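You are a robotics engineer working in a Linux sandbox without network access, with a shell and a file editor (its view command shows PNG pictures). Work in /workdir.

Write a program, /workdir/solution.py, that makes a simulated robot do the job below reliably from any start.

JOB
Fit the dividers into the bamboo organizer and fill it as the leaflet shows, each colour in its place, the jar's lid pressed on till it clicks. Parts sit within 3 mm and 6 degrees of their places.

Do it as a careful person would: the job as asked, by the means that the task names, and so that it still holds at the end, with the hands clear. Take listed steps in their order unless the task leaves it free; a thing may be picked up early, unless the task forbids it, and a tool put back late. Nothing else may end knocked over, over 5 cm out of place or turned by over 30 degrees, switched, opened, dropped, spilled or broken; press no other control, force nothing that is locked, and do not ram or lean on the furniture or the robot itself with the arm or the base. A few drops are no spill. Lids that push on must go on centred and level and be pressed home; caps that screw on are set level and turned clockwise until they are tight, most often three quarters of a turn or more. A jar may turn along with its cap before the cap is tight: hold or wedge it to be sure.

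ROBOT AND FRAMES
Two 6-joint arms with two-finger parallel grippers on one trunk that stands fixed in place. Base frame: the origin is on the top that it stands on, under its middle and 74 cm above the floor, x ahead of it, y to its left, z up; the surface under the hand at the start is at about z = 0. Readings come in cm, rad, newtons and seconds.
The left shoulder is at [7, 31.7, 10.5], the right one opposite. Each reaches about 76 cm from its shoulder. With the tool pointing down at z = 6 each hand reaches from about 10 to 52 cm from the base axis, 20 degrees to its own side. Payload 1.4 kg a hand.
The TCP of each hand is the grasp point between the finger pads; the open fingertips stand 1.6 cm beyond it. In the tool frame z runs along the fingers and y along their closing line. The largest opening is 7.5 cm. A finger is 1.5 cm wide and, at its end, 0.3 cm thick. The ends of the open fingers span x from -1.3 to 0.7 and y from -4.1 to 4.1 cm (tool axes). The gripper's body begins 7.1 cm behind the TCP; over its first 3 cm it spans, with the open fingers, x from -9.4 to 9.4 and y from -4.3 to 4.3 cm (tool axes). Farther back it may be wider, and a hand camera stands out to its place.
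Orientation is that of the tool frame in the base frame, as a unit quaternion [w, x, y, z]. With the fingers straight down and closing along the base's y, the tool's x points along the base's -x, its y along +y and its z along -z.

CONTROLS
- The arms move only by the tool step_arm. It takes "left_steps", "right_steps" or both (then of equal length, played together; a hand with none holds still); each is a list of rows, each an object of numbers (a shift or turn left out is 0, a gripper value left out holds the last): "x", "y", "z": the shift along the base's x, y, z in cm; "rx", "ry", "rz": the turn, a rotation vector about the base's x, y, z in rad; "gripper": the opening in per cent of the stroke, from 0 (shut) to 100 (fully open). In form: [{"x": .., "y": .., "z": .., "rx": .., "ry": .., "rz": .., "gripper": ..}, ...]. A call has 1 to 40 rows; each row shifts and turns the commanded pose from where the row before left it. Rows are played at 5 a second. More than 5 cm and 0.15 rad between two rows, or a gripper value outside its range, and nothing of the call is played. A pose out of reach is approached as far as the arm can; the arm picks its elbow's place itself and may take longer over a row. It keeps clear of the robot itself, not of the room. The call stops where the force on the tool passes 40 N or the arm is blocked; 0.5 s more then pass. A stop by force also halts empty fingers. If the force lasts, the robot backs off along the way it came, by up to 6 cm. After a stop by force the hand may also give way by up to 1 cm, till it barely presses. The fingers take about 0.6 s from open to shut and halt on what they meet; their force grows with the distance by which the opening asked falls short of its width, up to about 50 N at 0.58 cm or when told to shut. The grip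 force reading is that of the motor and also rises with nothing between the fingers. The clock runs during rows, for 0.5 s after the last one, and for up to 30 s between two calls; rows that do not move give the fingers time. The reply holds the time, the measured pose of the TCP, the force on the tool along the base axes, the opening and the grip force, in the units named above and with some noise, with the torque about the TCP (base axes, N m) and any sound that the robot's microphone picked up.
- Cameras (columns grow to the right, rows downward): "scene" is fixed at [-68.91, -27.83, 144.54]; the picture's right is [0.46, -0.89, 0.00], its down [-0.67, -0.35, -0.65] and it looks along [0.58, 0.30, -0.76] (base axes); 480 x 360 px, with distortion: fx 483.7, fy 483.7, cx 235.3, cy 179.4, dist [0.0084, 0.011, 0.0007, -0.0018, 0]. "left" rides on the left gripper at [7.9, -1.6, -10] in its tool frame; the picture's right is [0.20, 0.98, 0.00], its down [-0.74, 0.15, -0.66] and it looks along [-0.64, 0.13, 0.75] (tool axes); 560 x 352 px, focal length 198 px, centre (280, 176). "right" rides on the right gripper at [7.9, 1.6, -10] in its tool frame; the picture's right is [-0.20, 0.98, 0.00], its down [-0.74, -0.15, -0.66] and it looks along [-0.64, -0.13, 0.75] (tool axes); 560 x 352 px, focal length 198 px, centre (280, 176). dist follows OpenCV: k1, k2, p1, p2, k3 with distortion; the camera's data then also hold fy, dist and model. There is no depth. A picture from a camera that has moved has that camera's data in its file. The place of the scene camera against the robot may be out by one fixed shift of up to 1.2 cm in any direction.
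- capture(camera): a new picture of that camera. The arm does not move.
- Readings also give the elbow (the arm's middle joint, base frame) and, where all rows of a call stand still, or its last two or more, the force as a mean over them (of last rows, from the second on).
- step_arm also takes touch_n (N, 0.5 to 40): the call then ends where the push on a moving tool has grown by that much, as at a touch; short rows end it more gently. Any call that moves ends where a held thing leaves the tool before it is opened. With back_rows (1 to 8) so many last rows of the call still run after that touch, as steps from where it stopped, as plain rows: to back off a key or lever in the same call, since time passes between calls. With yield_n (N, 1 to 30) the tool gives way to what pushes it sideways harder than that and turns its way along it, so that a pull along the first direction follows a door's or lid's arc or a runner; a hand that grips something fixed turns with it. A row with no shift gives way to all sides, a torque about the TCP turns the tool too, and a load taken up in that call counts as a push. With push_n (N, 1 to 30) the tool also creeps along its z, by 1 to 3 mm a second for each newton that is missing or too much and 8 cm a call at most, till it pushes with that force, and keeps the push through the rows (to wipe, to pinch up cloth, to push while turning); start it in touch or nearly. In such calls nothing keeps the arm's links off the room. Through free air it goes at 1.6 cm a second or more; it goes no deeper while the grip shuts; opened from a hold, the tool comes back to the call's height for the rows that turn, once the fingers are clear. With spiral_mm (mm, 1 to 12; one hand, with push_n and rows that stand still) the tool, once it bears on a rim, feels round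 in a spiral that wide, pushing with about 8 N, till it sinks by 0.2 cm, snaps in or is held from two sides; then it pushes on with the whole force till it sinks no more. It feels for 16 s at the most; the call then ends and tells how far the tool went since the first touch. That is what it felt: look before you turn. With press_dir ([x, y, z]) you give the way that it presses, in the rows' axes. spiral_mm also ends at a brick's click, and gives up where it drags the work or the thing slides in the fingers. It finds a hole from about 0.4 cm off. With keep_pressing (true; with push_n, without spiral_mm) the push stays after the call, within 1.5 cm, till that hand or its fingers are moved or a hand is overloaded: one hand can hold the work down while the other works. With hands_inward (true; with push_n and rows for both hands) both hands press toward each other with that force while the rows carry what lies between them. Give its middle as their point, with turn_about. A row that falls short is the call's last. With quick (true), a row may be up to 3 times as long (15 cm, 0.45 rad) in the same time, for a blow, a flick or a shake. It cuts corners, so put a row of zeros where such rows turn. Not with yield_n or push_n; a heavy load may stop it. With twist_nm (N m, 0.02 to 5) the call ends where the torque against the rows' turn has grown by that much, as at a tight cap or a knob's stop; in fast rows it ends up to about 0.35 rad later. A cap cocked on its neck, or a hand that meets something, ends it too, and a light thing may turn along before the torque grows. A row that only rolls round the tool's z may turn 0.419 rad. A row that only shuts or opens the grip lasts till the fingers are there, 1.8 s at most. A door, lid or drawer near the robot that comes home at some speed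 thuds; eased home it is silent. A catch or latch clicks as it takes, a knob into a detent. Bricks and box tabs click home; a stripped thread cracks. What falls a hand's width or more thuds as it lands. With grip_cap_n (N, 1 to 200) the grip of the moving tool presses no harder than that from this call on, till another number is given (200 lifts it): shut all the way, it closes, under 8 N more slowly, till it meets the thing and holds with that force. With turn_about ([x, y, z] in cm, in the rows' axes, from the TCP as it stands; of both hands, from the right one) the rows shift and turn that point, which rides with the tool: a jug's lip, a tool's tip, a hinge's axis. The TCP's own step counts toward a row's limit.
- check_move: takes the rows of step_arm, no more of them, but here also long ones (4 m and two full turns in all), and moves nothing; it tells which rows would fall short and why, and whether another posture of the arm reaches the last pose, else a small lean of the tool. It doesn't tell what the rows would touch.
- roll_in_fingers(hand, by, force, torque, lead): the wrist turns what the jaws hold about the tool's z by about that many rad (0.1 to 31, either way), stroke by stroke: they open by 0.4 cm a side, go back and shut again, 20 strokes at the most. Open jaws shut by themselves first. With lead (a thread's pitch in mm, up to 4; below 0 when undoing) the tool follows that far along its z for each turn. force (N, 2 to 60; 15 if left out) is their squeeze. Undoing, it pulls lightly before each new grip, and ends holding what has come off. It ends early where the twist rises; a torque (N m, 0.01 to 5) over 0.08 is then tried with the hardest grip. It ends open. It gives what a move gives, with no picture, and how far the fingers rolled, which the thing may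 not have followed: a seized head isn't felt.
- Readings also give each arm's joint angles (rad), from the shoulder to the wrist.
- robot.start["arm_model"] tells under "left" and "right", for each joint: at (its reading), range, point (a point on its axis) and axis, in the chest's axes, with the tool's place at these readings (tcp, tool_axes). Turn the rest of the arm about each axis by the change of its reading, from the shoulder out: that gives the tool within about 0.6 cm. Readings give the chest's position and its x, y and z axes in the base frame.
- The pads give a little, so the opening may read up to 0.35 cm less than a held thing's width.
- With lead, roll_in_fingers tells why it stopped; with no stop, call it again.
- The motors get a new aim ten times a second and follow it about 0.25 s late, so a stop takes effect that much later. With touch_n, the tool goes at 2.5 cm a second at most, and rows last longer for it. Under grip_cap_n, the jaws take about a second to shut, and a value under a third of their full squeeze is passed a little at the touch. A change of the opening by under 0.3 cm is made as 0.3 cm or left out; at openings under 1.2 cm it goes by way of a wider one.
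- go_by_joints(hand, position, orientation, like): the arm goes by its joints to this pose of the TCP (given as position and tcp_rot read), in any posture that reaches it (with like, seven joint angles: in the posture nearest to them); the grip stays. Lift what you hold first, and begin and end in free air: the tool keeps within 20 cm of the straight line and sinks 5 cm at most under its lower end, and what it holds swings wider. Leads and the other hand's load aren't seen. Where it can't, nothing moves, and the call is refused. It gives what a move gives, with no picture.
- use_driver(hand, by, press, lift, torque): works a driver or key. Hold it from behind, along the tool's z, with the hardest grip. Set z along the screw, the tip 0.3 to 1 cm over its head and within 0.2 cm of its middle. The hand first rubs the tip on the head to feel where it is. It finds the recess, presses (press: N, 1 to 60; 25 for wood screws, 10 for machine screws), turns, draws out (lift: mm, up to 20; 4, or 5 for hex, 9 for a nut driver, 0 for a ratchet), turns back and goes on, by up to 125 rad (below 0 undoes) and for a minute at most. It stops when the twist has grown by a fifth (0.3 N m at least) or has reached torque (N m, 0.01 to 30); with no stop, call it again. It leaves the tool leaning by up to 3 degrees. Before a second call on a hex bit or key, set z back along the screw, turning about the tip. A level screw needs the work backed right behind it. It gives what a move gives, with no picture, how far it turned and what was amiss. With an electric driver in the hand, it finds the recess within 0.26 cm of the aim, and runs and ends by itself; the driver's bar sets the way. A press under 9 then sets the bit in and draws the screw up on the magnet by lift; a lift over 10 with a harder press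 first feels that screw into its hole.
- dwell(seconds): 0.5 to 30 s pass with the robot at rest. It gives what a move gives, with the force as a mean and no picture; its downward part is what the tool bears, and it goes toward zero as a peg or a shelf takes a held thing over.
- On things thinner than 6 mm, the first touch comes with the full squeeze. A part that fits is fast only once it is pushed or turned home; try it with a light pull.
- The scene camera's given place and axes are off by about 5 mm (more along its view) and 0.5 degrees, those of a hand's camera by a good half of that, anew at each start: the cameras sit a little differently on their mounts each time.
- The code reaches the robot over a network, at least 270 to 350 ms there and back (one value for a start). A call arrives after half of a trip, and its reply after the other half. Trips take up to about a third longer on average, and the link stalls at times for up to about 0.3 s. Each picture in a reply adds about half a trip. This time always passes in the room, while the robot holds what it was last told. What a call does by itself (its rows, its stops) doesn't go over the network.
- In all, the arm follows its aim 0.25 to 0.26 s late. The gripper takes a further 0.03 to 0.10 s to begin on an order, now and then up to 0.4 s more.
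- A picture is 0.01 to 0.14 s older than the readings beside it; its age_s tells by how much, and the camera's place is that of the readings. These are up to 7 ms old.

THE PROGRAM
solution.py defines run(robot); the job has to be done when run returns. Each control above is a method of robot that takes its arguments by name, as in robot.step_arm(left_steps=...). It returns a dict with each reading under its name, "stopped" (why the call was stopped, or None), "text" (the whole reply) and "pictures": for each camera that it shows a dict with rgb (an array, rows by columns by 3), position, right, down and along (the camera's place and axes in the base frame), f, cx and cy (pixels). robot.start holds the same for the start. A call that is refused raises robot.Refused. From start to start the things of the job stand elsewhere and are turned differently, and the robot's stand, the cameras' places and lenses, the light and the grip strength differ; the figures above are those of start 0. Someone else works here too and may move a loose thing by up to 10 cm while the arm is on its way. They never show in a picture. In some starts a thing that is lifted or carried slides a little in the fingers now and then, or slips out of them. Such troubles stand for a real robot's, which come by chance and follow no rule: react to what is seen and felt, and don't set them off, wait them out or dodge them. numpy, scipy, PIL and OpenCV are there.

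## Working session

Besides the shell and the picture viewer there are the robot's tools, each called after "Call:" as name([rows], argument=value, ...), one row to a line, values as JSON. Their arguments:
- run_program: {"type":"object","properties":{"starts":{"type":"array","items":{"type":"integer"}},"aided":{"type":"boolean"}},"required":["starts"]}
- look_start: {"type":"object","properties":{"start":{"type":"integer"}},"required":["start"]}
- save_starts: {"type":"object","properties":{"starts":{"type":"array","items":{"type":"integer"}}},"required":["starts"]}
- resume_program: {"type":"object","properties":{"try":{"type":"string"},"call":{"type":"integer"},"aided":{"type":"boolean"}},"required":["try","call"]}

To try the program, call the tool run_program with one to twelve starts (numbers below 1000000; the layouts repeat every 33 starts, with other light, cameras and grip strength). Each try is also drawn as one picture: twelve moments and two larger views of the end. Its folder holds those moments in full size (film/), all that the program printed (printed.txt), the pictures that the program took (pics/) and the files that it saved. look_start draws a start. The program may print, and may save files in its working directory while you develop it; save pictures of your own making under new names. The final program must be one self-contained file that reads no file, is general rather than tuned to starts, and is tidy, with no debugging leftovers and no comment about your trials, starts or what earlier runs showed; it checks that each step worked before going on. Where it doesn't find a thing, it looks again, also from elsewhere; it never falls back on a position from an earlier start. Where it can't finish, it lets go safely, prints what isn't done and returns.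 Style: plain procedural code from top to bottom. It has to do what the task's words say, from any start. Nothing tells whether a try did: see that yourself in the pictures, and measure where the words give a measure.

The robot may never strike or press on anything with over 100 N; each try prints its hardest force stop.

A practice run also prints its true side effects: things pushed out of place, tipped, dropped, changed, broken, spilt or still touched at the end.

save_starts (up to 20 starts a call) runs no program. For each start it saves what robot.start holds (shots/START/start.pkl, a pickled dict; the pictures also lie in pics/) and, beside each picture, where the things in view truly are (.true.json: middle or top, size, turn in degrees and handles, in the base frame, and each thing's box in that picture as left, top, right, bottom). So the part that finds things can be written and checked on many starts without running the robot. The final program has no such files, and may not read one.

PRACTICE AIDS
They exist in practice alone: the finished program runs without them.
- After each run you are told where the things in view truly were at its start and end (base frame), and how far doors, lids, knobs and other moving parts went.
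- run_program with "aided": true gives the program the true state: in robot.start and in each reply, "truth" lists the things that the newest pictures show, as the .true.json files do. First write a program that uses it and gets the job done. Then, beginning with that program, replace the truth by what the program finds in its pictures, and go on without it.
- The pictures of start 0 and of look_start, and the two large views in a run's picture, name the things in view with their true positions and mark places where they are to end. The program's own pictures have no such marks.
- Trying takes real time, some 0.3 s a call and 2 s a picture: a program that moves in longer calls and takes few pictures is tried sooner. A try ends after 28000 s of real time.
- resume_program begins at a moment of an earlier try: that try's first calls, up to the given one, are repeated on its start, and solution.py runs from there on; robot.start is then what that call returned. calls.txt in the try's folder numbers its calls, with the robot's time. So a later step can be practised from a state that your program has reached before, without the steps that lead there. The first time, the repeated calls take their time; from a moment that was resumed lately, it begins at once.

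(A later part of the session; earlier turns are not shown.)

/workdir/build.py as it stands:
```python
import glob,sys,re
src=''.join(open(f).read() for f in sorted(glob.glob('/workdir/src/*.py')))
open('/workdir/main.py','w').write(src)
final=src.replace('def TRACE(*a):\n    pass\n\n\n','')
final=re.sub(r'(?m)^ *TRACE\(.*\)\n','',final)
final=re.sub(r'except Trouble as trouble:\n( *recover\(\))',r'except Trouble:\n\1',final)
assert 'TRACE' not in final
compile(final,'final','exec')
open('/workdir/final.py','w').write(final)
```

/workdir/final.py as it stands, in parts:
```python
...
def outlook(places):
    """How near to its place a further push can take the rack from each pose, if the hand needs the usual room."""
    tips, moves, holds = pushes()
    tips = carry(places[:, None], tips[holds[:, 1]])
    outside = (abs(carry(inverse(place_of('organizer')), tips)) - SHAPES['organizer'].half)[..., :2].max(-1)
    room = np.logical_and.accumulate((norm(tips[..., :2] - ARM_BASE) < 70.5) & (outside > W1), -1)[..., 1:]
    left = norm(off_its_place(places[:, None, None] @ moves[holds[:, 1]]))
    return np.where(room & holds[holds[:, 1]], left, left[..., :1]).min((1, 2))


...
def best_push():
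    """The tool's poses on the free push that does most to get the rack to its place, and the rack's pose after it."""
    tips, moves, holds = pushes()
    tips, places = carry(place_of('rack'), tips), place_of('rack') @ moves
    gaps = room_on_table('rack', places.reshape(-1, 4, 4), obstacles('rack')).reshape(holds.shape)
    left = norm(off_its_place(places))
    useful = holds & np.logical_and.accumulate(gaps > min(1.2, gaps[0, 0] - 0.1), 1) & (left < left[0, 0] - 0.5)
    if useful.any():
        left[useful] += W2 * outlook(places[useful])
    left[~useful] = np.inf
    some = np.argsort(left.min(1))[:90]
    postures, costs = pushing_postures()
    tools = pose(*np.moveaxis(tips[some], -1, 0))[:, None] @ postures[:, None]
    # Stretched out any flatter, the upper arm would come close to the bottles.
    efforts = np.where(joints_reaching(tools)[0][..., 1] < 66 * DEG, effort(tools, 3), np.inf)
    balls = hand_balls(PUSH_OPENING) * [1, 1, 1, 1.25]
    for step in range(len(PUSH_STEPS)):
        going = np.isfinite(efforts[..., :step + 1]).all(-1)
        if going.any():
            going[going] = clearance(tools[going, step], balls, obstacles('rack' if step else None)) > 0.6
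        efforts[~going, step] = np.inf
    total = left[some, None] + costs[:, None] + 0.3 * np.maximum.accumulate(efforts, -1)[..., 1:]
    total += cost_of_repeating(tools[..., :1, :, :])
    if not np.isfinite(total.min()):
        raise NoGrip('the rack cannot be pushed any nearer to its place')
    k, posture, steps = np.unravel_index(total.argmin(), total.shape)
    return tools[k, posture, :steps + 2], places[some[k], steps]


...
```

```bash
cd /workdir; cat src/z_run.py; cat src/j_drag.py; cat tools/x_push.py; cat tools/x_back.py; cat tools/back.py
```

```text
# ---------------------------------------------------------------- the job

def near_seat(name):
    """Tell if a part stands about over its seat, and down on it at all its corners."""
    offset = off_seat(name)
    height = abs(offset[2]) + abs(offset[3:5]) @ SHAPES[name].half[1::-1]
    return name != S.held and norm(offset[:2]) < 0.9 and height < (0.7 if name == 'lid' else 0.35)


def sits_well(name, tolerance):
    TRACE('sits', name, off_seat(name), name in S.lost)
    centred = name not in LOOSE_IN_CELLS + LIPSTICKS or norm(way_to_middle(name)) < tolerance
    return is_there(name) and near_seat(name) and centred and (name != 'lid' or S.snapped)


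def inspect(name):
    """Measure a part in its place. One that is loose in its cell is looked at from several sides."""
    item, seat = PARTS[name], seat_of(name)
    azimuth = polar(seat)[1]
    if name in DIVIDERS:
        headings = azimuth + wrap(yaw_of(seat) + np.array([-2.2, -0.9, 0.9, 2.2]) - azimuth)
        headings, seen = sorted(headings, key=lambda heading: abs(heading - azimuth))[:3], 0
    else:
        headings, seen = azimuth + np.array([0.7, -0.7, 0]), int(name in look(item.home, name).seen)
    for heading in headings:
        if seen < (3 if name in LOOSE_IN_CELLS else 1):
            with suppress(NoWay):
                seen += name in look_at(seat[:3, 3] + [0, 0, 4], heading, name).seen
    if not seen:
        S.lost.add(name)
    elif near_seat(name) and (name != 'lid' or S.snapped):
        # Knowing that it is down on its seat makes the measurements sharper. A snapped lid has no play either.
        slack = 0.02 if name == 'lid' else 9
        hold_to(name, item.home, item.place @ turn_on_seat(name), [slack, slack, 0.01, 0.002, 0.002, 9])


def recover():
    """After a trouble, see what the fingers still hold and take the hand clear."""
    name, S.held = S.held, None
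    send([{}] * 3)
    if name and still_holds():
        S.held = name
    elif name:
        TRACE('dropped', name, place_of('hand')[:3, 3], None)
        for part in riding_with(name)[::-1]:
            attach(part, None)
            S.known.remove(part)
        if name not in ('stand', 'lid'):
            S.fallen.add(name)
        set_opening(wide_for(S.width))
    with suppress(Trouble):
        if S.held:
            slide(raised(place_of('hand'), lift_for(name)), 0.5)
        elif name:
            slide(place_of('hand') @ pose(z=-2), 0.6)
            slide(raised(place_of('hand'), max(10 - place_of('hand')[2, 3], 0)))
        elif clearance(place_of('hand')[None], hand_balls(S.opening), obstacles() + ['body zone'])[0] < 1:
            slide(place_of('hand') @ BACK, 0.6)
    look()


def pick_up(name):
    """Take a part so that it can be put in. If that needs it, first move the part or what is in the way."""
    for attempt in range(7):
        if stands_upright(name) or name in DIVIDERS:
            with suppress(NoGrip):
                return grasp(name, choose_grip(name), lift_for(name))
        can_be_taken = np.isfinite(cost_of_usual_grips(name).min())
        if can_be_taken and stands_upright(name) and attempt % 2 == 0:
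            make_way_for(name)
        elif not can_be_taken and S.frames[name].parent == 'rack' and attempt == 0:
            drag('rack', cost_of_emptying)
        else:
            try:
                shift(name)
            except NoGrip:
                clear_round(name)
    raise NoGrip(f'there is no grip for the {name}')


def see_to(name):
    """Get a part into its place, trying again when something goes wrong. Tells if it is there."""
    taken_in_try, S.tried = 0, []
    for tries, tolerance in enumerate(np.linspace(0.17, 0.26, 10)):
        try:
            for needed in ('organizer', PARTS[name].home, S.frames[name].parent, name):
                if needed not in (None, 'hand', S.held):
                    search_for(needed)
            if S.held and tries > taken_in_try + 1:
                with suppress(NoWay):
                    put_aside(name)
            if not near_seat(name):
                if not S.held:
                    taken_in_try = tries
                    pick_up(name)
                put_in(name)
            elif tries and not sits_well(name, tolerance):
                centre(name, 0.5 * (tries % 2 == 0))
            inspect(name)
            if sits_well(name, tolerance):
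                return True
        except NotFound as trouble:
            print(f'Stopped: {trouble}.')
            break
        except Trouble as trouble:
            TRACE('trouble', name, trouble, None)
            recover()
    return sits_well(name, np.inf)


def prepare():
    """Find everything, and bring the organizer and the rack within reach."""
    survey()
    TRACE('snap', 'survey', missing(), None)
    for _ in range(6):
        try:
            search_for('organizer')
            search_for('rack')
            arrange()
            middle = place_of('organizer')[:3, 3] + [0, 0, 3]
            if not turn_organizer_right([look_at(middle, polar(pose(*middle))[1], tilt=24 * DEG)], 1.08):
                TRACE('snap', 'arranged', None, None)
                return
        except NotFound:
            raise
        except Trouble as trouble:
            TRACE('trouble', 'arrange', trouble, None)
            recover()


def out_of_place():
    """Look over the filled organizer. Gives the things in it that do not sit well."""
    azimuth, things = polar(place_of('organizer'))[1], [name for name in PARTS if name not in DIVIDERS]
    for name in LOOSE_IN_CELLS:
        loosen_on_table(name, 0.06, 0.01)
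    for aside in (-0.5, 0.5):
        with suppress(NoWay):
            look_at(place_of('organizer')[:3, 3] + [0, 0, 5], azimuth + aside, *things, tilt=24 * DEG)
    return [name for name in things if not sits_well(name, 0.26)]


def leave():
    """Put down what the hand still holds, and take it clear of everything."""
    if S.held:
        with suppress(Trouble):
            put_aside(S.held)
    if S.held:
        with suppress(Trouble):
            press_down(3, lowest_point(S.held))
        with suppress(Trouble):
            let_go()
    for azimuth in (-40, 0, -70):
        with suppress(Trouble):
            return travel(around(24, azimuth * DEG, 17, 0.3))


def run(robot):
    S.robot = robot
    start_estimates(robot.start)
    # The filled stand and the closed jar are measured a second time.
    to_do = [*DIVIDERS, *POLISHES, *['stand', *LIPSTICKS] * 2, 'jar', 'lid', 'jar']
    try:
        prepare()
        for checks_left in (2, 1, 0):
            while to_do and see_to(to_do[0]):
                TRACE('snap', to_do[0], True, None)
                if to_do.pop(0) == DIVIDERS[-1] and 'rack' in S.stood:
                    put_rack_back()
            if to_do or not checks_left:
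                break
            to_do = out_of_place()
            if not to_do:
                break
    except (Trouble, robot.Refused) as trouble:
        TRACE('trouble', 'run', trouble, None)
        print(f'Stopped: {trouble}.')
    with suppress(robot.Refused):
        leave()
    print('Not done: ' + ', '.join(dict.fromkeys(to_do)) + '.' if to_do else 'All parts are in place.')


# ---------------------------------------------------------------- sliding the organizer and the rack

def about_base(radius, azimuth, turn):
    """Poses on the table around the arm's base. At turn 0 their x points at the base."""
    return pose(*ARM_BASE, yaw=azimuth) @ pose(radius, yaw=np.pi + turn)


def polar(T):
    """The radius, azimuth and turn that about_base takes for this pose."""
    out = T[:2, 3] - ARM_BASE
    azimuth = np.arctan2(out[1], out[0])
    return norm(out), azimuth, wrap(yaw_of(T) - azimuth - np.pi)


def outline_of(name):
    """Two rings of points along the outline of a thing and what rides with it, a little over the table."""
    corners = corners_of(riding_with(name))[:, :2]
    hull = corners[ConvexHull(corners).vertices]
    points = np.vstack([np.linspace(a, b, int(norm(b - a) / 1.5) + 1, endpoint=False)
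                        for a, b in zip(hull, np.roll(hull, 1, 0))])
    points = np.vstack([points, 0.8 * points])
    return np.c_[points, np.full(len(points), 1.35)]


def room_on_table(name, places, names):
    """The gap that a thing keeps to these others at each pose, or -1 where the table may end."""
    balls = np.pad(outline_of(name), ((0, 0), (0, 1)))
    gaps = np.full(len(places), -1.0)
    supported = inland(places[:, :3, 3]) > -1
    gaps[supported] = clearance(places[supported], balls, names, 1.0)
    return gaps


def known_table():
    """The edges of the part of the table that is known, since things stand on it."""
    feet = [carry(place_of(name), SHAPES[name].corners) for name in S.known + ['trunk', 'arm base']]
    return ConvexHull(np.vstack(feet)[:, :2]).equations


def inland(points):
    """How far points lie inside the known part of the table."""
    return -(points[..., :2] @ S.table[:, :2].T + S.table[:, 2]).max(-1)


def wall_grips():
    """Grips on the organizer's four walls, with their costs."""
    side, along, turn, tilt = combinations(range(4), [-0.7, -0.35, 0, 0.35, 0.7], [0, np.pi], TILTS[1::2])
    out, half = np.where(side % 2, 10.5, 7.7), np.where(side % 2, 7.2, 10)
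    grips = pose(yaw=side * np.pi / 2) @ grip_at(along * half, out, RIM - 1.4, turn, tilt)
    return grips, 3 * abs(along) + 2 * tilt


def clamp_grips():
    """Grips that clamp two neighbouring dividers, and with them the rack, with their costs."""
    left = riding_with('rack')[1:]
    pairs = np.array([(SLOTS[a] + 1.7, min(SHAPES[a].half[0], SHAPES[b].half[0]))
                      for a in left for b in left if 3 < SLOTS[b] - SLOTS[a] < 4]).reshape(-1, 2)
    pair, along, turn, tilt, roll = combinations(np.arange(len(pairs)), [-0.8, -0.4, 0, 0.4, 0.8, 0.95], [0, np.pi],
                                                 np.array([10, 25, 36, 44, 50, 56]) * DEG, [-0.15, 0, 0.15])
    x, y = along * pairs[pair, 1] * np.cos(turn - np.pi), pairs[pair, 0]
    costs = 0.3 * np.hypot(x, y) + 3 * tilt + 40 * abs(roll) + 4 * (along > 0.9)
    return grip_at(x, y, 3.2 + 0.7 * tilt, turn, tilt, roll), costs


def effort_for(name, places, rise, costs, names=()):
    """The least cost of gripping a part at each of these places, if its grips cost this much."""
    usable = np.flatnonzero(np.isfinite(costs))
    usable = usable[::1 + len(usable) // 50]
    tools = places[:, None, None] @ PARTS[name].grips[usable, ::1 if name == 'stand' else 3]
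    efforts = effort(tools, rise)
    if names:
        efforts = crowding(tools[..., None, :, :], efforts, HAND_BALLS + [0, 0, 0, 0.4], names)
    return (efforts.min(2) + costs[usable]).min(1, initial=25)


def cost_of_filling(places):
    """How badly each pose of the organizer suits the arm for filling it."""
    radius, azimuth, turn = polar(place_of('rack'))
    rack, total = about_base(min(radius, 56), azimuth, np.pi * (abs(turn) > 2)), 0
    for name in DIVIDERS[::2] + ['stand', 'red polish', 'jar']:
        costs = PARTS[name].costs
        if name in DIVIDERS:
            costs = costs + effort(rack @ S.frames[name].local @ PARTS[name].grips[:, 0], 2.5)
        total += 6 * effort_for(name, places @ PARTS[name].place, 5.5, costs)
    return total


def cost_of_emptying(places):
    """How badly each pose of the rack suits the arm for taking out the dividers."""
    costs = []
    for name in riding_with('rack')[1:]:
        # The hand can only take a divider from the end of the rack that faces the arm.
        facing = PARTS[name].grips[:, 0, 0, 0] * (np.cos(polar(place_of('rack'))[2]) + 0.4) > 0
        costs.append(effort_for(name, places @ S.frames[name].local, 2.5,
                                np.where(facing, PARTS[name].costs, np.inf)))
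    return 20 * (np.max(costs, 0) - 1.6).clip(0)


def outside_organizer(places, points):
    """How far each set of points stays outside the organizer at each of its poses."""
    local = carry(inverse(places), points.reshape(-1, 3))[..., :2]
    return (abs(local) - SHAPES['organizer'].half[:2]).max(-1).reshape(len(places), len(points), -1).min(-1)


def cost_to_rack(places):
    """What it costs to serve the rack with the organizer at each of these poses."""
    rack = place_of('rack')
    radius, aside, turn = combinations([46, 50, 53, 56, 59], np.arange(-16, 17, 4) * DEG, [-0.35, 0, 0.35])
    goals = about_base(radius, polar(rack)[1] + aside, turn)
    others = [name for name in obstacles('rack') if name not in riding_with('organizer')]
    goals = np.array([rack, *goals[room_on_table('rack', goals, others) > 0.6]])
    costs = cost_of_emptying(goals) + apart(rack, goals) + 8 * (np.arange(len(goals)) > 0)
    overlap = (1.2 - outside_organizer(places, carry(goals, outline_of('rack')[::3]))).clip(0)
    total = (costs + 15 * overlap).min(1)
    grips, grip_costs = clamp_grips()
    grip_costs = grip_costs + cost_of_grips(rack @ grips, 0.3, wide_for(3.7), others)
    if costs[0] > 30 and np.isfinite(grip_costs).any():
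        # The hand camera has to pass beside the organizer while the rack is drawn in.
        cameras = carry(rack @ grips[np.isfinite(grip_costs)], HAND_BALLS[10:11, :3])
        lanes = cameras + np.linspace(0, 9, 4)[:, None] * unit(np.r_[ARM_BASE - rack[:2, 3], 0])
        overlap = (3.2 - outside_organizer(places, lanes)).clip(0) * (cameras[:, 0, 2] < RIM + 3)
        total += (grip_costs[np.isfinite(grip_costs)] + 15 * overlap).min(1)
    return total


def way_on_table(name, cost_by_turn, cost_by_place=None):
    """Poses along a free way on which a thing slides to where it costs least, and the gain.

    The first cost is the same all round the arm's base, and the second may depend on the place.
    """
    radius, azimuth, turn = polar(place_of(name))
    steps = np.array([np.arange(-18, 9), np.arange(-26, 27), np.arange(-20, 21)], object)
    size = [len(step) for step in steps]
    cells = np.array(combinations(*steps)).T
    states = [radius, azimuth, turn] + cells * [1.25, 1.25 / max(radius, 45), 0.1]
    places, start = about_base(*states.T), np.flatnonzero(~cells.any(1))[0]
    gaps = room_on_table(name, places, obstacles(name))
    free = (gaps > min(0.25, gaps[start] - 0.2)) & (states[:, 0] > 24) & (gaps != -1)
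    free[start] = True
    weights = 1 + 12 * np.exp(-gaps / 0.3)
    ends, lengths = [], []
    for move in np.array(combinations(*[[-1, 0, 1]] * 3)).T[:13]:
        a = np.flatnonzero(free & ((cells + move >= cells[0]) & (cells + move <= cells[-1])).all(1))
        b = a + move @ [size[1] * size[2], size[2], 1]
        ends.append(np.array([a, b])[:, free[b]])
        lengths.append(norm(move) * (weights[a] + weights[b])[free[b]] / 2)
    graph = csr_matrix((np.hstack(lengths), np.hstack(ends)), shape=(len(cells),) * 2)
    total, before = dijkstra(graph, directed=False, indices=start, return_predecessors=True)
    by_turn = cost_by_turn(places.reshape(*size, 4, 4)[:, 26].reshape(-1, 4, 4))
    total += np.broadcast_to(by_turn.reshape(size[0], 1, -1), size).ravel() + weights
    some = np.r_[start, np.argsort(total)[:min(np.isfinite(total).sum(), 9000):3]]
    total = total[some] + (cost_by_place(places[some]) if cost_by_place else 0)
    way = [some[total.argmin()]]
    while way[-1] != start:
        way.append(before[way[-1]])
    way = np.repeat(states[way[::-1]], 2, 0)
    for _ in range(4):
        way[1:-1] = (way[:-2] + 2 * way[1:-1] + way[2:]) / 4
    return about_base(*way.T), total[0] - total.min()


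def best_handle(name, way, grips, costs, width):
    """The grip that takes a thing farthest along a way, and the part of the way that it covers."""
    costs = costs + cost_of_grips(way[0] @ grips, 0.3, wide_for(width), obstacles()) + cost_of_repeating(way[0] @ grips)
    grips, costs = grips[np.isfinite(costs)], costs[np.isfinite(costs)]

    def free(tools):
        return np.isfinite(strain(tools)) & (clearance(tools, hand_balls(loose_for(width)), obstacles(name)) > 0.5)

    reached, going = np.zeros(len(grips), int), np.arange(len(grips))
    for k in range(1, len(way), 2):
        going = going[free(way[k] @ grips[going])]
        # The hand can stop only where it has room to draw back.
        reached[going[free(way[k] @ grips[going] @ BACK)]] = k
    if not reached.any():
        raise Trouble(f'there is no grip for sliding the {name}')
    best = np.argmax(reached + 15 * (reached == len(way) - 1) - costs - 1e3 * (reached == 0))
    TRACE('handle', name, (reached[best], len(way) - 1, costs[best]), grips[best])
    return grips[best], way[:reached[best] + 1]


def lead_along(name, way, lift):
    """Slide the held thing along a way over the table, and let go of it."""
    S.stood.setdefault(name, place_of(name))
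    attach(name, 'hand')
    held, first = relative('hand', name), to_twist(inverse(way[0]) @ place_of(name))
    fading = np.linspace(1, 0, len(way))
    try:
        play([reading_for(raised(place @ from_twist(share * first) @ held, lift))
              for place, share in zip(way, fading)] + [reading_for(way[-1] @ held)])
    finally:
        place = place_of(name)
        set_frame(name, None, pose(*place[:2, 3], 0, yaw_of(place)), EXACT)
        loosen_on_table(name, 0.7, 0.08)
        let_go()
    look()


def drag(name, *costs_of):
    """Slide the organizer by a wall, or the rack by two dividers, to where it costs least."""
    # Fingers that closed farther on the two dividers would wedge them out of their slots.
    (grips, costs), width, force, narrowest, lift = (
        (wall_grips(), 1.0, 30, 0, 0.15) if name == 'organizer' else (clamp_grips(), 3.7, 5, 2.95, 0))
    for _ in range(8):
        for other in missing():
            with suppress(NotFound):
                search_for(other)
        way, gain = way_on_table(name, *costs_of)
        TRACE('way', name, gain, way)
        if gain < 8:
            return
        grip, way = best_handle(name, way, grips, costs, width)
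        planned = {other: place_of(other) for other in LOOSE_THINGS if is_there(other)}
        S.tried.append(way[0] @ grip)
        reach_for(name, grip, wide_for(width), 0.3)
        S.tried.pop()
        if apart(way[0], place_of(name)) > 1.5 or any(
                other in S.lost or norm((place_of(other) - place)[:2, 3]) > 1.2 for other, place in planned.items()):
            TRACE('replan', name, missing(), None)
            slide(place_of('hand') @ BACK, 0.7)
        else:
            close_on(name, width, force, narrowest)
            lead_along(name, way, lift)


def arrange():
    """Slide the organizer and the rack to where the arm can work at both."""
    drag('organizer', cost_of_filling, cost_to_rack)
    drag('rack', cost_of_emptying)


def make_way_for(name):
    """Slide the organizer to where this part, as it can be taken, can also be put in."""
    item = PARTS[name]
    seat = inverse(place_of('organizer')) @ seat_of(name)
    costs = cost_of_usual_grips(name).min(1)
    around_it = obstacles('organizer')
    drag('organizer', lambda places: 3 * effort_for(name, places @ seat, item.entry + 1.5, costs),
         lambda places: 3 * effort_for(name, places @ seat, item.entry + 1.5, costs, around_it))
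from fake import *
M.W1,M.W2=float(os.environ.get('W1',2)),float(os.environ.get('W2',1))
ARR=pickle.load(open('arranged2.pkl','rb'))
rng=np.random.default_rng(int(os.environ.get('SEED',0)))
W=SimpleNamespace()
def simulate(tools):
    """quasi-static push of the true rack by the middle of the fingertips"""
    a,b=[carry(t,np.array([[0.1,0,1.4]]))[0,:2]+W.err for t in (tools[0],tools[-1])]
    n=int(norm(b-a)/0.05); d=(b-a)/n; half=SHAPES['rack'].half[:2]+0.7; p=a.copy()
    for _ in range(n):
        p+=d; T=W.rack; q=T[:2,:2].T@(p-T[:2,3]); pen=half-abs(q)
        if pen.min()<=0: continue
        k=pen.argmin(); nrm=np.zeros(2); nrm[k]=-np.sign(q[k]); tan=np.array([-nrm[1],nrm[0]]); v=T[:2,:2].T@d
        r=q; rp=np.array([-r[1],r[0]]); A=np.eye(2)+np.outer(rp,rp)/W.rho2
        v=v+nrm*(pen[k]-v@nrm); f=np.linalg.solve(A,v)
        if abs(f@tan)>W.mu*(f@nrm):
            f=nrm+W.mu*np.sign(f@tan)*tan; f=f*pen[k]/max((A@f)@nrm,1e-3)
        W.rack=T@pose(f[0],f[1],0,rp@f/W.rho2)
def tr(k,name,a,b):
    if k=='push':
        tools,place=b; W.err=rng.normal(size=2)*0.55; simulate(tools); G=tools[0]
        msg.append('%.1f>%.1f(%.1f)[%dcm t%.0f r%.0f]'%(*a,norm(off_its_place(W.rack)),2*len(tools)-4,np.arccos(-G[2,2])/DEG,np.arctan2(G[2,1],-G[2,0])/DEG)); W.n+=1
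        g=room_on_table('rack',W.rack[None],obstacles('rack'))[0]
        if g<0.5: msg.append('GAP%.1f'%g)
        W.trail.append(W.rack); q=joints_for(tools); L=links_of(q); msg.append('{sh%.0f el%.0f be%.0f}'%(q[:,1].max()/DEG,L[2][:,2,3].min(),L[3][:,2,3].min()))
    if k=='trouble': msg.append('!'+str(a))
M.TRACE=tr
ola=M.look_at
def la(*a,**k):
    set_frame('rack',None,W.rack,EXACT); return ola(*a,**k)
M.look_at=la
ims=[]; REP=int(os.environ.get('REP',1))
for n in list(map(int,sys.argv[1:]))*REP if sys.argv[1:] else [2,3,4,5,8,10,14,16,19,22,13,15,20,27,32]:
    setup(n); msg.clear(); t0=time.time(); travel(around(27,0,17,.4))
    for k in ('organizer','rack'): set_frame(k,None,ARR[n][k],EXACT)
    for k in DIVIDERS: set_frame(k,'organizer',PARTS[k].place,EXACT)
    P=ARR[n]['rack']@pose(*rng.normal(size=2)*1.2,0,rng.normal()*0.1)
    if room_on_table('rack',P[None],obstacles('rack'))[0]>1: set_frame('rack',None,P,EXACT)
    S.stood={'rack':ALL[n]['rack']}; W.rack=place_of('rack'); W.rho2=rng.uniform(24,70); W.mu=rng.uniform(0.15,0.6); W.n=0; W.trail=[]
    put_rack_back(); o=inverse(S.stood['rack'])@W.rack
    print(n,'mu %.1f rho2 %.0f'%(W.mu,W.rho2),W.n,'END %.1f cm %.0f deg'%(norm(o[:2,3]),yaw_of(o)/DEG),' '.join(msg),'%.0fs'%(time.time()-t0),flush=True)
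    bx=lambda T:carry(T,SHAPES['rack'].half*np.array([[1,1,0],[1,-1,0],[-1,-1,0],[-1,1,0]]))
    ims.append(topview(state(),2.6,label=str(n),extra=[(bx(ALL[n]['rack']),(0,255,0)),(bx(ARR[n]['rack']),(0,0,255))]+[(bx(T),(255,128,0)) for T in W.trail[:-1]]))
cv2.imwrite('/workdir/v/a.png',sheet(ims,5))
import sys; sys.path.insert(0,'/workdir/tools')
from devrun import *
def run(robot):
    try:
        begin(robot); prepare()
        for name in DIVIDERS: log('RESULT',name,see_to(name))
        save('dividers')
        if 'rack' in S.stood: put_rack_back(); log('BACK %.1f'%norm(off_its_place(place_of('rack'))),S.stood['rack'][:2,3],'%.0f'%(yaw_of(S.stood['rack'])/DEG))
        leave()
    except Exception: log('CRASH',traceback.format_exc()); print('CRASH')
"""true end pose of the rack, from the last estimate of it against the true poses of the things seen with it"""
from lab import *
import glob,os
ALL=pickle.load(open('/workdir/tools/layouts.pkl','rb')); ims=[]
for d in sorted(glob.glob(f'/workdir/runs/{sys.argv[1]}_*')):
    n=int(d.split('start')[-1])%33; fs=sorted(glob.glob(d+'/film/*.png')); a,b=cv2.imread(fs[0]),cv2.imread(fs[-1])
    ims.append(cv2.resize(cv2.addWeighted(a,.5,b,.5,0),None,fx=1.2,fy=1.2)); cv2.putText(ims[-1],d[-3:],(5,20),0,.7,(0,255,255),2)
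    L=sorted(glob.glob(d+'/look_*.pkl'))
    if not L: continue
    calls=[int(l.split()[0]) for l in open(d+'/log.txt') if ' push ' in l]
    if not calls: continue
    f=[l for l in L if int(l[-8:-4])>calls[-1]][1]; s,p,tr=pickle.load(open(f,'rb')); vars(S).update(s)
    S.robot=SimpleNamespace(capture=lambda camera:{'pictures':{'left':p}}); v=look()
    O=truth_things(tr).get('organizer')
    if O is None: continue
    T=O@relative('rack','organizer'); o=inverse(ALL[n]['rack'])@T
    t=[x for x in tr if x['name']=='divider rack']
    print(d[-11:],'pushes',len(calls),'off %.1f cm %.0f deg'%(norm(o[:2,3]),yaw_of(o)/DEG),o[:2,3],'own %.1f'%norm(off_its_place(place_of('rack'))),'org err',(place_of('organizer')-O)[:2,3],'%.1f'%(wrap(yaw_of(place_of('organizer'))-yaw_of(O))/DEG),t and (t[0]['centre'],T[:2,3]),'rack' in v.seen)
cv2.imwrite('/workdir/v/a.png',sheet(ims,3))
```

```bash
cd /workdir; export OMP_NUM_THREADS=1 OPENBLAS_NUM_THREADS=1
sed -i 's/(outside > W1)/(outside > 3)/; s/W2 \* outlook/2 * outlook/' src/j_push.py
python3 build.py; grep -n "W1\|W2" final.py; awk 'length>120' final.py | head; python3 -m pyflakes final.py 2>&1 | head
cd tools; time SEED=3 python3 x_push.py
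```

```text
python3.13: No module named pyflakes
2 mu 0.2 rho2 51 2 END 0.9 cm -1 deg 16.9>9.8(10.5)[10cm t44 r0] {sh53 el26 be23} 10.5>1.3(1.0)[10cm t44 r90] {sh52 el27 be20} 1s
3 mu 0.4 rho2 44 2 END 3.2 cm 2 deg 22.5>12.7(13.0)[10cm t34 r0] {sh50 el27 be25} 13.0>3.4(3.2)[10cm t44 r-90] {sh53 el26 be20} 2s
4 mu 0.3 rho2 69 3 END 1.2 cm -5 deg 18.8>9.1(9.3)[10cm t44 r0] {sh50 el28 be23} 9.3>3.0(3.6)[8cm t53 r-90] {sh54 el26 be17} 3.6>0.7(1.5)[4cm t60 r-90] {sh66 el21 be14} 2s
5 mu 0.2 rho2 67 4 END 1.9 cm -9 deg 24.4>17.3(18.0)[10cm t44 r0] {sh53 el26 be23} 18.0>8.3(9.4)[10cm t53 r90] {sh51 el27 be17} 9.4>2.7(3.4)[8cm t60 r90] {sh61 el23 be14} 3.4>2.3(2.5)[2cm t60 r90] {sh65 el22 be14} 2s
Not done: the rack is not back in its place.
8 mu 0.2 rho2 64 3 END 5.3 cm 5 deg 24.6>17.4(17.0)[10cm t44 r90] GAP-0.5 {sh42 el30 be20} 17.0>12.4(11.8)[6cm t44 r-90] GAP-1.1 {sh58 el25 be20} 11.8>4.5(5.4)[8cm t60 r90] GAP-0.9 {sh64 el22 be14} 2s
10 mu 0.4 rho2 42 2 END 2.0 cm -9 deg 17.4>7.5(7.4)[10cm t34 r90] {sh62 el23 be23} 7.4>1.9(2.5)[6cm t44 r-90] {sh56 el25 be20} 1s
14 mu 0.2 rho2 63 4 END 2.2 cm -14 deg 22.6>16.5(16.9)[8cm t44 r90] {sh36 el32 be20} 16.9>9.5(10.2)[8cm t44 r0] {sh60 el24 be23} 10.2>4.8(5.7)[6cm t44 r90] {sh63 el22 be20} 5.7>2.2(3.2)[4cm t53 r-90] {sh65 el22 be17} 2s
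16 mu 0.4 rho2 38 2 END 0.8 cm 2 deg 19.8>11.8(10.7)[10cm t34 r90] {sh53 el26 be22} 10.7>1.8(0.9)[10cm t53 r90] {sh61 el23 be17} 1s
19 mu 0.3 rho2 55 3 END 1.5 cm 10 deg 22.3>12.6(13.5)[10cm t44 r0] {sh47 el29 be23} 13.5>4.4(4.6)[10cm t53 r-90] {sh58 el25 be17} 4.6>2.2(2.2)[4cm t60 r90] {sh66 el21 be14} 2s
22 mu 0.5 rho2 49 2 END 2.0 cm 3 deg 16.3>8.1(8.1)[10cm t44 r-90] {sh48 el28 be20} 8.1>1.8(2.0)[8cm t44 r0] {sh58 el24 be23} 1s
13 mu 0.3 rho2 66 5 END 2.2 cm -5 deg 10.1>4.6(7.8)[10cm t22 r0] {sh38 el31 be26} 7.8>4.9(4.7)[6cm t34 r-90] {sh46 el29 be22} 4.7>4.2(4.3)[2cm t44 r0] {sh52 el27 be23} 4.3>3.4(3.7)[2cm t53 r-90] {sh38 el31 be17} 3.7>2.3(2.3)[2cm t44 r0] {sh58 el24 be23} 2s
15 mu 0.4 rho2 36 1 END 0.8 cm 0 deg 7.5>0.5(0.8)[8cm t22 r0] {sh29 el34 be26} 1s
20 mu 0.2 rho2 51 1 END 1.7 cm -6 deg 4.7>1.8(1.9)[4cm t22 r0] {sh44 el29 be26} 1s
27 mu 0.3 rho2 48 1 END 1.4 cm -7 deg 4.7>1.7(1.8)[4cm t34 r0] {sh44 el29 be25} 1s
32 mu 0.3 rho2 31 1 END 0.6 cm 2 deg 5.7>0.4(0.7)[6cm t22 r0] {sh32 el33 be26} 1s
real	0m21.732s
user	0m20.984s
sys	0m0.701s
```

```bash
cd /workdir; cp tools/x_back.py solution.py
```

```text
(no output)
```

Call:
run_program(starts=[71,74,80,82,85,79], aided=true)

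```text
start 71: the program ran to its end; ended at 653 s after 401 calls; force stops 0; side effects: none; picture: runs/051_start71/film.png
truly, at the start (base frame, cm): bamboo organizer middle [49.3, 5.3, 2.3], turned 166.0 degrees; long divider middle [74.0, -1.2, 2.5], turned 156.0 degrees; long divider middle [75.4, 1.9, 2.5], turned 156.0 degrees; cross divider middle [76.8, 5.0, 2.5], turned 156.0 degrees; cross divider middle [78.2, 8.1, 2.5], turned 156.0 degrees; short divider middle [79.6, 11.2, 2.5], turned 156.0 degrees; red nail polish middle [32.2, 9.3, 4.0], turned -175.0 degrees; teal nail polish middle [30.8, 16.2, 4.0], turned 169.0 degrees; yellow nail polish middle [33.5, 24.2, 4.0], turned 159.0 degrees; blue nail polish middle [16.5, 14.9, 4.0], turned -145.0 degrees; lipstick stand middle [28.4, -4.7, 2.7], turned 153.0 degrees; pink lipstick middle [33.6, 3.4, 3.6], turned 148.0 degrees; orange lipstick middle [27.7, 10.1, 3.6], turned 173.0 degrees; purple lipstick middle [21.6, 12.2, 3.6], turned 155.0 degrees; cotton swab jar middle [17.2, 2.8, 3.5], turned 165.0 degrees; jar lid middle [15.1, -7.4, 0.7], turned -171.0 degrees
truly, at the end (base frame, cm): bamboo organizer middle [44.4, -0.7, 2.3], turned 97.0 degrees; long divider middle [43.1, -0.9, 2.5], turned 97.0 degrees; long divider middle [47.4, -0.4, 2.5], turned 97.0 degrees; cross divider middle [44.6, -2.1, 2.5], turned -173.0 degrees; cross divider middle [45.1, -6.4, 2.5], turned -173.0 degrees; short divider middle [41.6, 3.3, 2.5], turned -173.0 degrees; red nail polish middle [32.2, 9.3, 4.0], turned -175.0 degrees; teal nail polish middle [30.8, 16.2, 4.0], turned 169.0 degrees; yellow nail polish middle [33.5, 24.2, 4.0], turned 159.0 degrees; blue nail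 polish middle [16.5, 14.9, 4.0], turned -145.0 degrees; lipstick stand middle [28.4, -4.7, 2.7], turned 153.0 degrees; pink lipstick middle [33.6, 3.4, 3.6], turned 148.0 degrees; orange lipstick middle [27.7, 10.1, 3.6], turned 173.0 degrees; purple lipstick middle [21.6, 12.2, 3.6], turned 155.0 degrees; cotton swab jar middle [17.2, 2.8, 3.5], turned 165.0 degrees; jar lid middle [15.1, -7.4, 0.7], turned -171.0 degrees

start 74: the program ran to its end; ended at 762 s after 455 calls; force stops 0; side effects: none; picture: runs/051_start74/film.png
truly, at the start (base frame, cm): bamboo organizer middle [50.4, 4.0, 2.3], turned -164.0 degrees; long divider middle [75.4, -7.0, 2.5], turned 174.0 degrees; long divider middle [75.8, -3.6, 2.5], turned 174.0 degrees; cross divider middle [76.1, -0.2, 2.5], turned 174.0 degrees; cross divider middle [76.5, 3.2, 2.5], turned 174.0 degrees; short divider middle [76.8, 6.6, 2.5], turned 174.0 degrees; red nail polish middle [38.8, 21.7, 4.0], turned 172.0 degrees; teal nail polish middle [33.0, 16.6, 4.0], turned 155.0 degrees; yellow nail polish middle [26.1, -1.2, 4.0], turned -179.0 degrees; blue nail polish middle [21.2, 19.0, 4.0], turned 175.0 degrees; lipstick stand middle [30.1, -7.8, 2.7], turned 165.0 degrees; pink lipstick middle [33.4, 11.4, 3.6], turned -173.0 degrees; orange lipstick middle [28.9, 3.3, 3.6], turned -180.0 degrees; purple lipstick middle [25.5, 12.6, 3.6], turned 156.0 degrees; cotton swab jar middle [10.9, 3.5, 3.5], turned -177.0 degrees; jar lid middle [19.2, -10.3, 0.7], turned 178.0 degrees
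truly, at the end (base frame, cm): bamboo organizer middle [52.8, 17.7, 2.3], turned 118.0 degrees; long divider middle [51.5, 17.0, 2.5], turned 118.0 degrees; long divider middle [55.4, 19.1, 2.5], turned 118.0 degrees; cross divider middle [53.4, 16.4, 2.5], turned -152.0 degrees; cross divider middle [55.4, 12.5, 2.5], turned -152.0 degrees; short divider middle [48.5, 20.4, 2.5], turned -152.0 degrees; red nail polish middle [38.8, 21.7, 4.0], turned 172.0 degrees; teal nail polish middle [33.0, 16.6, 4.0], turned 155.0 degrees; yellow nail polish middle [26.1, -1.2, 4.0], turned -179.0 degrees; blue nail polish middle [21.2, 19.0, 4.0], turned 175.0 degrees; lipstick stand middle [30.1, -7.8, 2.7], turned 165.0 degrees; pink lipstick middle [33.4, 11.4, 3.6], turned -173.0 degrees; orange lipstick middle [28.9, 3.3, 3.6], turned -180.0 degrees; purple lipstick middle [25.5, 12.6, 3.6], turned 156.0 degrees; cotton swab jar middle [10.9, 3.5, 3.5], turned -177.0 degrees; jar lid middle [19.2, -10.3, 0.7], turned 178.0 degrees

start 80: the program ran to its end; ended at 647 s after 381 calls; force stops 0; side effects: none; picture: runs/051_start80/film.png
truly, at the start (base frame, cm): bamboo organizer middle [45.8, 4.0, 2.3], turned 175.0 degrees; long divider middle [76.9, -2.7, 2.5], turned -164.0 degrees; long divider middle [76.0, 0.5, 2.5], turned -164.0 degrees; cross divider middle [75.1, 3.8, 2.5], turned -164.0 degrees; cross divider middle [74.1, 7.1, 2.5], turned -164.0 degrees; short divider middle [73.2, 10.4, 2.5], turned -164.0 degrees; red nail polish middle [32.1, 26.5, 4.0], turned -171.0 degrees; teal nail polish middle [30.4, 16.9, 4.0], turned 179.0 degrees; yellow nail polish middle [21.6, 19.3, 4.0], turned 179.0 degrees; blue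 nail polish middle [15.5, 18.0, 4.0], turned -168.0 degrees; lipstick stand middle [25.7, -0.6, 2.7], turned -172.0 degrees; pink lipstick middle [41.6, 18.1, 3.6], turned 172.0 degrees; orange lipstick middle [36.1, 20.0, 3.6], turned 159.0 degrees; purple lipstick middle [23.6, 13.1, 3.6], turned -142.0 degrees; cotton swab jar middle [9.8, 8.9, 3.5], turned -176.0 degrees; jar lid middle [17.3, 9.9, 0.7], turned 168.0 degrees
truly, at the end (base frame, cm): bamboo organizer middle [39.7, 3.1, 2.3], turned 108.0 degrees; long divider middle [38.3, 2.7, 2.5], turned 108.0 degrees; long divider middle [42.5, 4.0, 2.5], turned 108.0 degrees; cross divider middle [40.1, 1.8, 2.5], turned -162.0 degrees; cross divider middle [41.5, -2.4, 2.5], turned -162.0 degrees; short divider middle [36.0, 6.6, 2.5], turned -162.0 degrees; red nail polish middle [32.1, 26.5, 4.0], turned -171.0 degrees; teal nail polish middle [30.4, 16.9, 4.0], turned 179.0 degrees; yellow nail polish middle [21.6, 19.3, 4.0], turned 179.0 degrees; blue nail polish middle [15.5, 18.0, 4.0], turned -168.0 degrees; lipstick stand middle [25.7, -0.6, 2.7], turned -172.0 degrees; pink lipstick middle [41.6, 18.1, 3.6], turned 172.0 degrees; orange lipstick middle [36.1, 20.0, 3.6], turned 159.0 degrees; purple lipstick middle [23.6, 13.1, 3.6], turned -142.0 degrees; jar lid middle [17.3, 9.9, 0.7], turned 168.0 degrees; leaflet middle [43.4, -20.4, 13.3], turned 174.0 degrees

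start 82: the program ran to its end; ended at 603 s after 365 calls; force stops 0; side effects: none; picture: runs/051_start82/film.png
truly, at the start (base frame, cm): bamboo organizer middle [51.0, 6.4, 2.3], turned 176.0 degrees; long divider middle [77.0, 0.6, 2.5], turned -170.0 degrees; long divider middle [76.4, 3.9, 2.5], turned -170.0 degrees; cross divider middle [75.8, 7.3, 2.5], turned -170.0 degrees; cross divider middle [75.2, 10.6, 2.5], turned -170.0 degrees; short divider middle [74.5, 14.0, 2.5], turned -170.0 degrees; red nail polish middle [37.7, 19.2, 4.0], turned 143.0 degrees; teal nail polish middle [29.9, 19.9, 4.0], turned 162.0 degrees; yellow nail polish middle [24.4, 12.6, 4.0], turned 179.0 degrees; blue nail polish middle [13.9, 10.7, 4.0], turned -179.0 degrees; lipstick stand middle [29.8, -1.8, 2.7], turned 175.0 degrees; pink lipstick middle [35.8, 6.4, 3.6], turned 156.0 degrees; orange lipstick middle [36.3, 12.1, 3.6], turned 168.0 degrees; purple lipstick middle [20.2, 4.5, 3.6], turned 157.0 degrees; cotton swab jar middle [13.3, 2.2, 3.5], turned 164.0 degrees; jar lid middle [20.6, -16.4, 0.7], turned -159.0 degrees
truly, at the end (base frame, cm): bamboo organizer middle [47.0, 25.0, 2.3], turned 130.0 degrees; long divider middle [45.9, 24.1, 2.5], turned 130.0 degrees; long divider middle [49.3, 26.9, 2.5], turned 130.0 degrees; cross divider middle [47.9, 23.8, 2.5], turned -140.0 degrees; cross divider middle [50.7, 20.5, 2.5], turned -140.0 degrees; short divider middle [42.3, 26.8, 2.5], turned -140.0 degrees; red nail polish middle [37.7, 19.2, 4.0], turned 143.0 degrees; teal nail polish middle [29.9, 19.9, 4.0], turned 162.0 degrees; yellow nail polish middle [24.4, 12.6, 4.0], turned 179.0 degrees; blue nail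 polish middle [13.9, 10.7, 4.0], turned -179.0 degrees; lipstick stand middle [29.8, -1.8, 2.7], turned 175.0 degrees; pink lipstick middle [35.8, 6.4, 3.6], turned 156.0 degrees; orange lipstick middle [36.3, 12.1, 3.6], turned 168.0 degrees; purple lipstick middle [20.2, 4.5, 3.6], turned 157.0 degrees; cotton swab jar middle [13.3, 2.2, 3.5], turned 164.0 degrees; jar lid middle [20.6, -16.4, 0.7], turned -159.0 degrees

start 85: the program ran to its end; ended at 636 s after 382 calls; force stops 0; side effects: none; picture: runs/051_start85/film.png
truly, at the start (base frame, cm): bamboo organizer middle [50.2, 1.0, 2.3], turned -178.0 degrees; long divider middle [75.5, 4.2, 2.5], turned 151.0 degrees; long divider middle [77.1, 7.2, 2.5], turned 151.0 degrees; cross divider middle [78.8, 10.2, 2.5], turned 151.0 degrees; cross divider middle [80.4, 13.2, 2.5], turned 151.0 degrees; short divider middle [82.1, 16.2, 2.5], turned 151.0 degrees; red nail polish middle [40.9, 18.6, 4.0], turned 143.0 degrees; teal nail polish middle [27.6, 12.7, 4.0], turned -155.0 degrees; blue nail polish middle [10.7, 10.6, 4.0], turned 180.0 degrees; lipstick stand middle [31.9, -2.6, 2.7], turned -179.0 degrees; pink lipstick middle [35.8, 12.3, 3.6], turned 167.0 degrees; orange lipstick middle [30.3, 3.2, 3.6], turned -159.0 degrees; purple lipstick middle [20.3, 14.0, 3.6], turned -156.0 degrees; cotton swab jar middle [17.5, 2.2, 3.5], turned 180.0 degrees; jar lid middle [26.4, -9.4, 0.7], turned 167.0 degrees; leaflet middle [54.3, -22.5, 13.3], turned -171.0 degrees
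truly, at the end (base frame, cm): bamboo organizer middle [46.8, 1.5, 2.3], turned 107.0 degrees; long divider middle [45.5, 1.1, 2.5], turned 107.0 degrees; long divider middle [49.7, 2.4, 2.5], turned 107.0 degrees; cross divider middle [47.2, 0.2, 2.5], turned -162.0 degrees; cross divider middle [48.6, -4.0, 2.5], turned -163.0 degrees; short divider middle [43.2, 5.0, 2.5], turned -163.0 degrees; red nail polish middle [40.9, 18.6, 4.0], turned 143.0 degrees; teal nail polish middle [27.6, 12.7, 4.0], turned -155.0 degrees; yellow nail polish middle [29.8, 20.1, 4.0], turned 172.0 degrees; blue nail polish middle [10.7, 10.6, 4.0], turned 180.0 degrees; lipstick stand middle [31.9, -2.6, 2.7], turned -179.0 degrees; pink lipstick middle [35.8, 12.3, 3.6], turned 167.0 degrees; orange lipstick middle [30.3, 3.2, 3.6], turned -159.0 degrees; purple lipstick middle [20.3, 14.0, 3.6], turned -156.0 degrees; cotton swab jar middle [17.5, 2.2, 3.5], turned 180.0 degrees; jar lid middle [26.4, -9.4, 0.7], turned 167.0 degrees

start 79: the program ran to its end; ended at 596 s after 356 calls; force stops 0; side effects: none; picture: runs/051_start79/film.png
truly, at the start (base frame, cm): bamboo organizer middle [37.5, 24.9, 2.3], turned -145.0 degrees; long divider middle [71.5, 32.5, 2.5], turned -101.0 degrees; long divider middle [68.2, 33.1, 2.5], turned -101.0 degrees; cross divider middle [64.8, 33.7, 2.5], turned -101.0 degrees; cross divider middle [61.5, 34.4, 2.5], turned -101.0 degrees; short divider middle [58.2, 35.0, 2.5], turned -101.0 degrees; red nail polish middle [24.8, 35.0, 4.0], turned -145.0 degrees; teal nail polish middle [16.2, 21.3, 4.0], turned -124.0 degrees; yellow nail polish middle [9.3, 10.2, 4.0], turned -147.0 degrees; blue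 nail polish middle [16.7, 9.2, 4.0], turned -152.0 degrees; lipstick stand middle [29.3, 4.0, 2.7], turned -130.0 degrees; pink lipstick middle [29.4, 11.0, 3.6], turned -137.0 degrees; orange lipstick middle [34.8, 2.2, 3.6], turned -123.0 degrees; purple lipstick middle [12.2, 14.8, 3.6], turned -100.0 degrees; cotton swab jar middle [13.3, -3.1, 3.5], turned -120.0 degrees; jar lid middle [23.4, -10.3, 0.7], turned -129.0 degrees
truly, at the end (base frame, cm): bamboo organizer middle [36.7, 22.8, 2.3], turned 151.0 degrees; long divider middle [36.0, 21.5, 2.5], turned 151.0 degrees; long divider middle [38.2, 25.4, 2.5], turned 151.0 degrees; cross divider middle [38.0, 22.1, 2.5], turned -119.0 degrees; cross divider middle [41.8, 19.9, 2.5], turned -119.0 degrees; short divider middle [31.7, 22.8, 2.5], turned -119.0 degrees; red nail polish middle [24.8, 35.0, 4.0], turned -145.0 degrees; teal nail polish middle [16.2, 21.3, 4.0], turned -124.0 degrees; yellow nail polish middle [9.3, 10.2, 4.0], turned -147.0 degrees; blue nail polish middle [16.7, 9.2, 4.0], turned -152.0 degrees; lipstick stand middle [29.3, 4.0, 2.7], turned -130.0 degrees; pink lipstick middle [29.4, 11.0, 3.6], turned -137.0 degrees; orange lipstick middle [34.8, 2.2, 3.6], turned -123.0 degrees; purple lipstick middle [12.2, 14.8, 3.6], turned -100.0 degrees; cotton swab jar middle [13.3, -3.1, 3.5], turned -120.0 degrees; jar lid middle [23.4, -10.3, 0.7], turned -129.0 degrees
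```

```bash
cd /workdir; export OMP_NUM_THREADS=1 OPENBLAS_NUM_THREADS=1; cp final.py solution.py; grep -E " push |BACK|TROUBLE|CRASH|RESULT.*False" runs/051_*/log.txt | cut -c1-200; cd tools; python3 back.py 051
```

```text
runs/051_start71/log.txt: 369 push 21.2 -> 11.8 len 10 tilt 44 roll 0 r65 az-14 h-11
runs/051_start71/log.txt: 379 push 11.9 -> 7.7 len 8 tilt 44 roll 90 r67 az-20 h3
runs/051_start71/log.txt: 389 push 6.3 -> 0.7 len 6 tilt 53 roll -90 r75 az-19 h-3
runs/051_start71/log.txt: 399 BACK 1.7 [76.57  5.02] 155
runs/051_start74/log.txt: 393 push 28.7 -> 22.5 len 8 tilt 22 roll -90 r60 az-37 h36
runs/051_start74/log.txt: 403 push 22.2 -> 12.7 len 10 tilt 44 roll 0 r67 az-31 h40
runs/051_start74/log.txt: 413 push 12.9 -> 7.5 len 6 tilt 44 roll -90 r71 az-27 h41
runs/051_start74/log.txt: 423 push 7.7 -> 4.5 len 4 tilt 53 roll 90 r73 az-25 h37
runs/051_start74/log.txt: 433 push 5.2 -> 3.3 len 2 tilt 44 roll 90 r74 az-25 h31
runs/051_start74/log.txt: 443 push 4.2 -> 2.5 len 2 tilt 44 roll 90 r75 az-25 h27
runs/051_start74/log.txt: 453 BACK 2.9 [75.78 -0.6 ] 174
runs/051_start79/log.txt: 334 push 11.3 -> 3.9 len 10 tilt 22 roll 0 r57 az2 h58
runs/051_start79/log.txt: 344 push 5.4 -> 1.6 len 4 tilt 44 roll -90 r59 az3 h68
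runs/051_start79/log.txt: 354 BACK 2.9 [64.71 34.24] -101
runs/051_start80/log.txt: 339 push 17.2 -> 8.9 len 10 tilt 44 roll 0 r67 az-22 h2
runs/051_start80/log.txt: 349 push 10.8 -> 2.6 len 10 tilt 53 roll -90 r75 az-21 h22
runs/051_start80/log.txt: 359 push 4.1 -> 3.0 len 2 tilt 60 roll -90 r75 az-21 h21
runs/051_start80/log.txt: 369 push 3.6 -> 2.8 len 4 tilt 53 roll 90 r76 az-22 h34
runs/051_start80/log.txt: 379 BACK 3.5 [75.01  3.64] -164
runs/051_start82/log.txt: 343 push 17.4 -> 7.6 len 10 tilt 44 roll 90 r67 az-20 h9
runs/051_start82/log.txt: 353 push 8.0 -> 2.1 len 6 tilt 44 roll 90 r71 az-19 h27
runs/051_start82/log.txt: 363 BACK 2.9 [75.62  7.22] -170
runs/051_start85/log.txt: 360 push 19.1 -> 10.2 len 10 tilt 44 roll 0 r68 az-11 h-23
runs/051_start85/log.txt: 370 push 10.1 -> 0.6 len 10 tilt 53 roll -90 r77 az-15 h-17
runs/051_start85/log.txt: 380 BACK 2.2 [80.   10.03] 151
051_start71 pushes 3 off 1.8 cm 2 deg [1.38 1.21] own 1.7 org err [-0.1   0.36] -0.2 [] True
051_start74 pushes 6 off 2.2 cm 12 deg [1.73 1.35] own 2.9 org err [-0.16 -0.16] -0.2 [] True
051_start79 pushes 2 off 1.4 cm -14 deg [-0.17  1.39] own 2.9 org err [0.03 0.43] -0.2 [] True
051_start80 pushes 4 off 2.9 cm -11 deg [-0.33  2.91] own 3.5 org err [ 0.02 -0.17] -0.1 [] True
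051_start82 pushes 2 off 2.8 cm -3 deg [ 2.78 -0.59] own 2.9 org err [-0.09 -0.2 ] -0.3 [] True
051_start85 pushes 2 off 2.2 cm 2 deg [ 0.77 -2.02] own 2.2 org err [ 1.17 -0.24] 0.2 ([79.2, 12.7, 0.9], array([79.09, 12.34])) True
```

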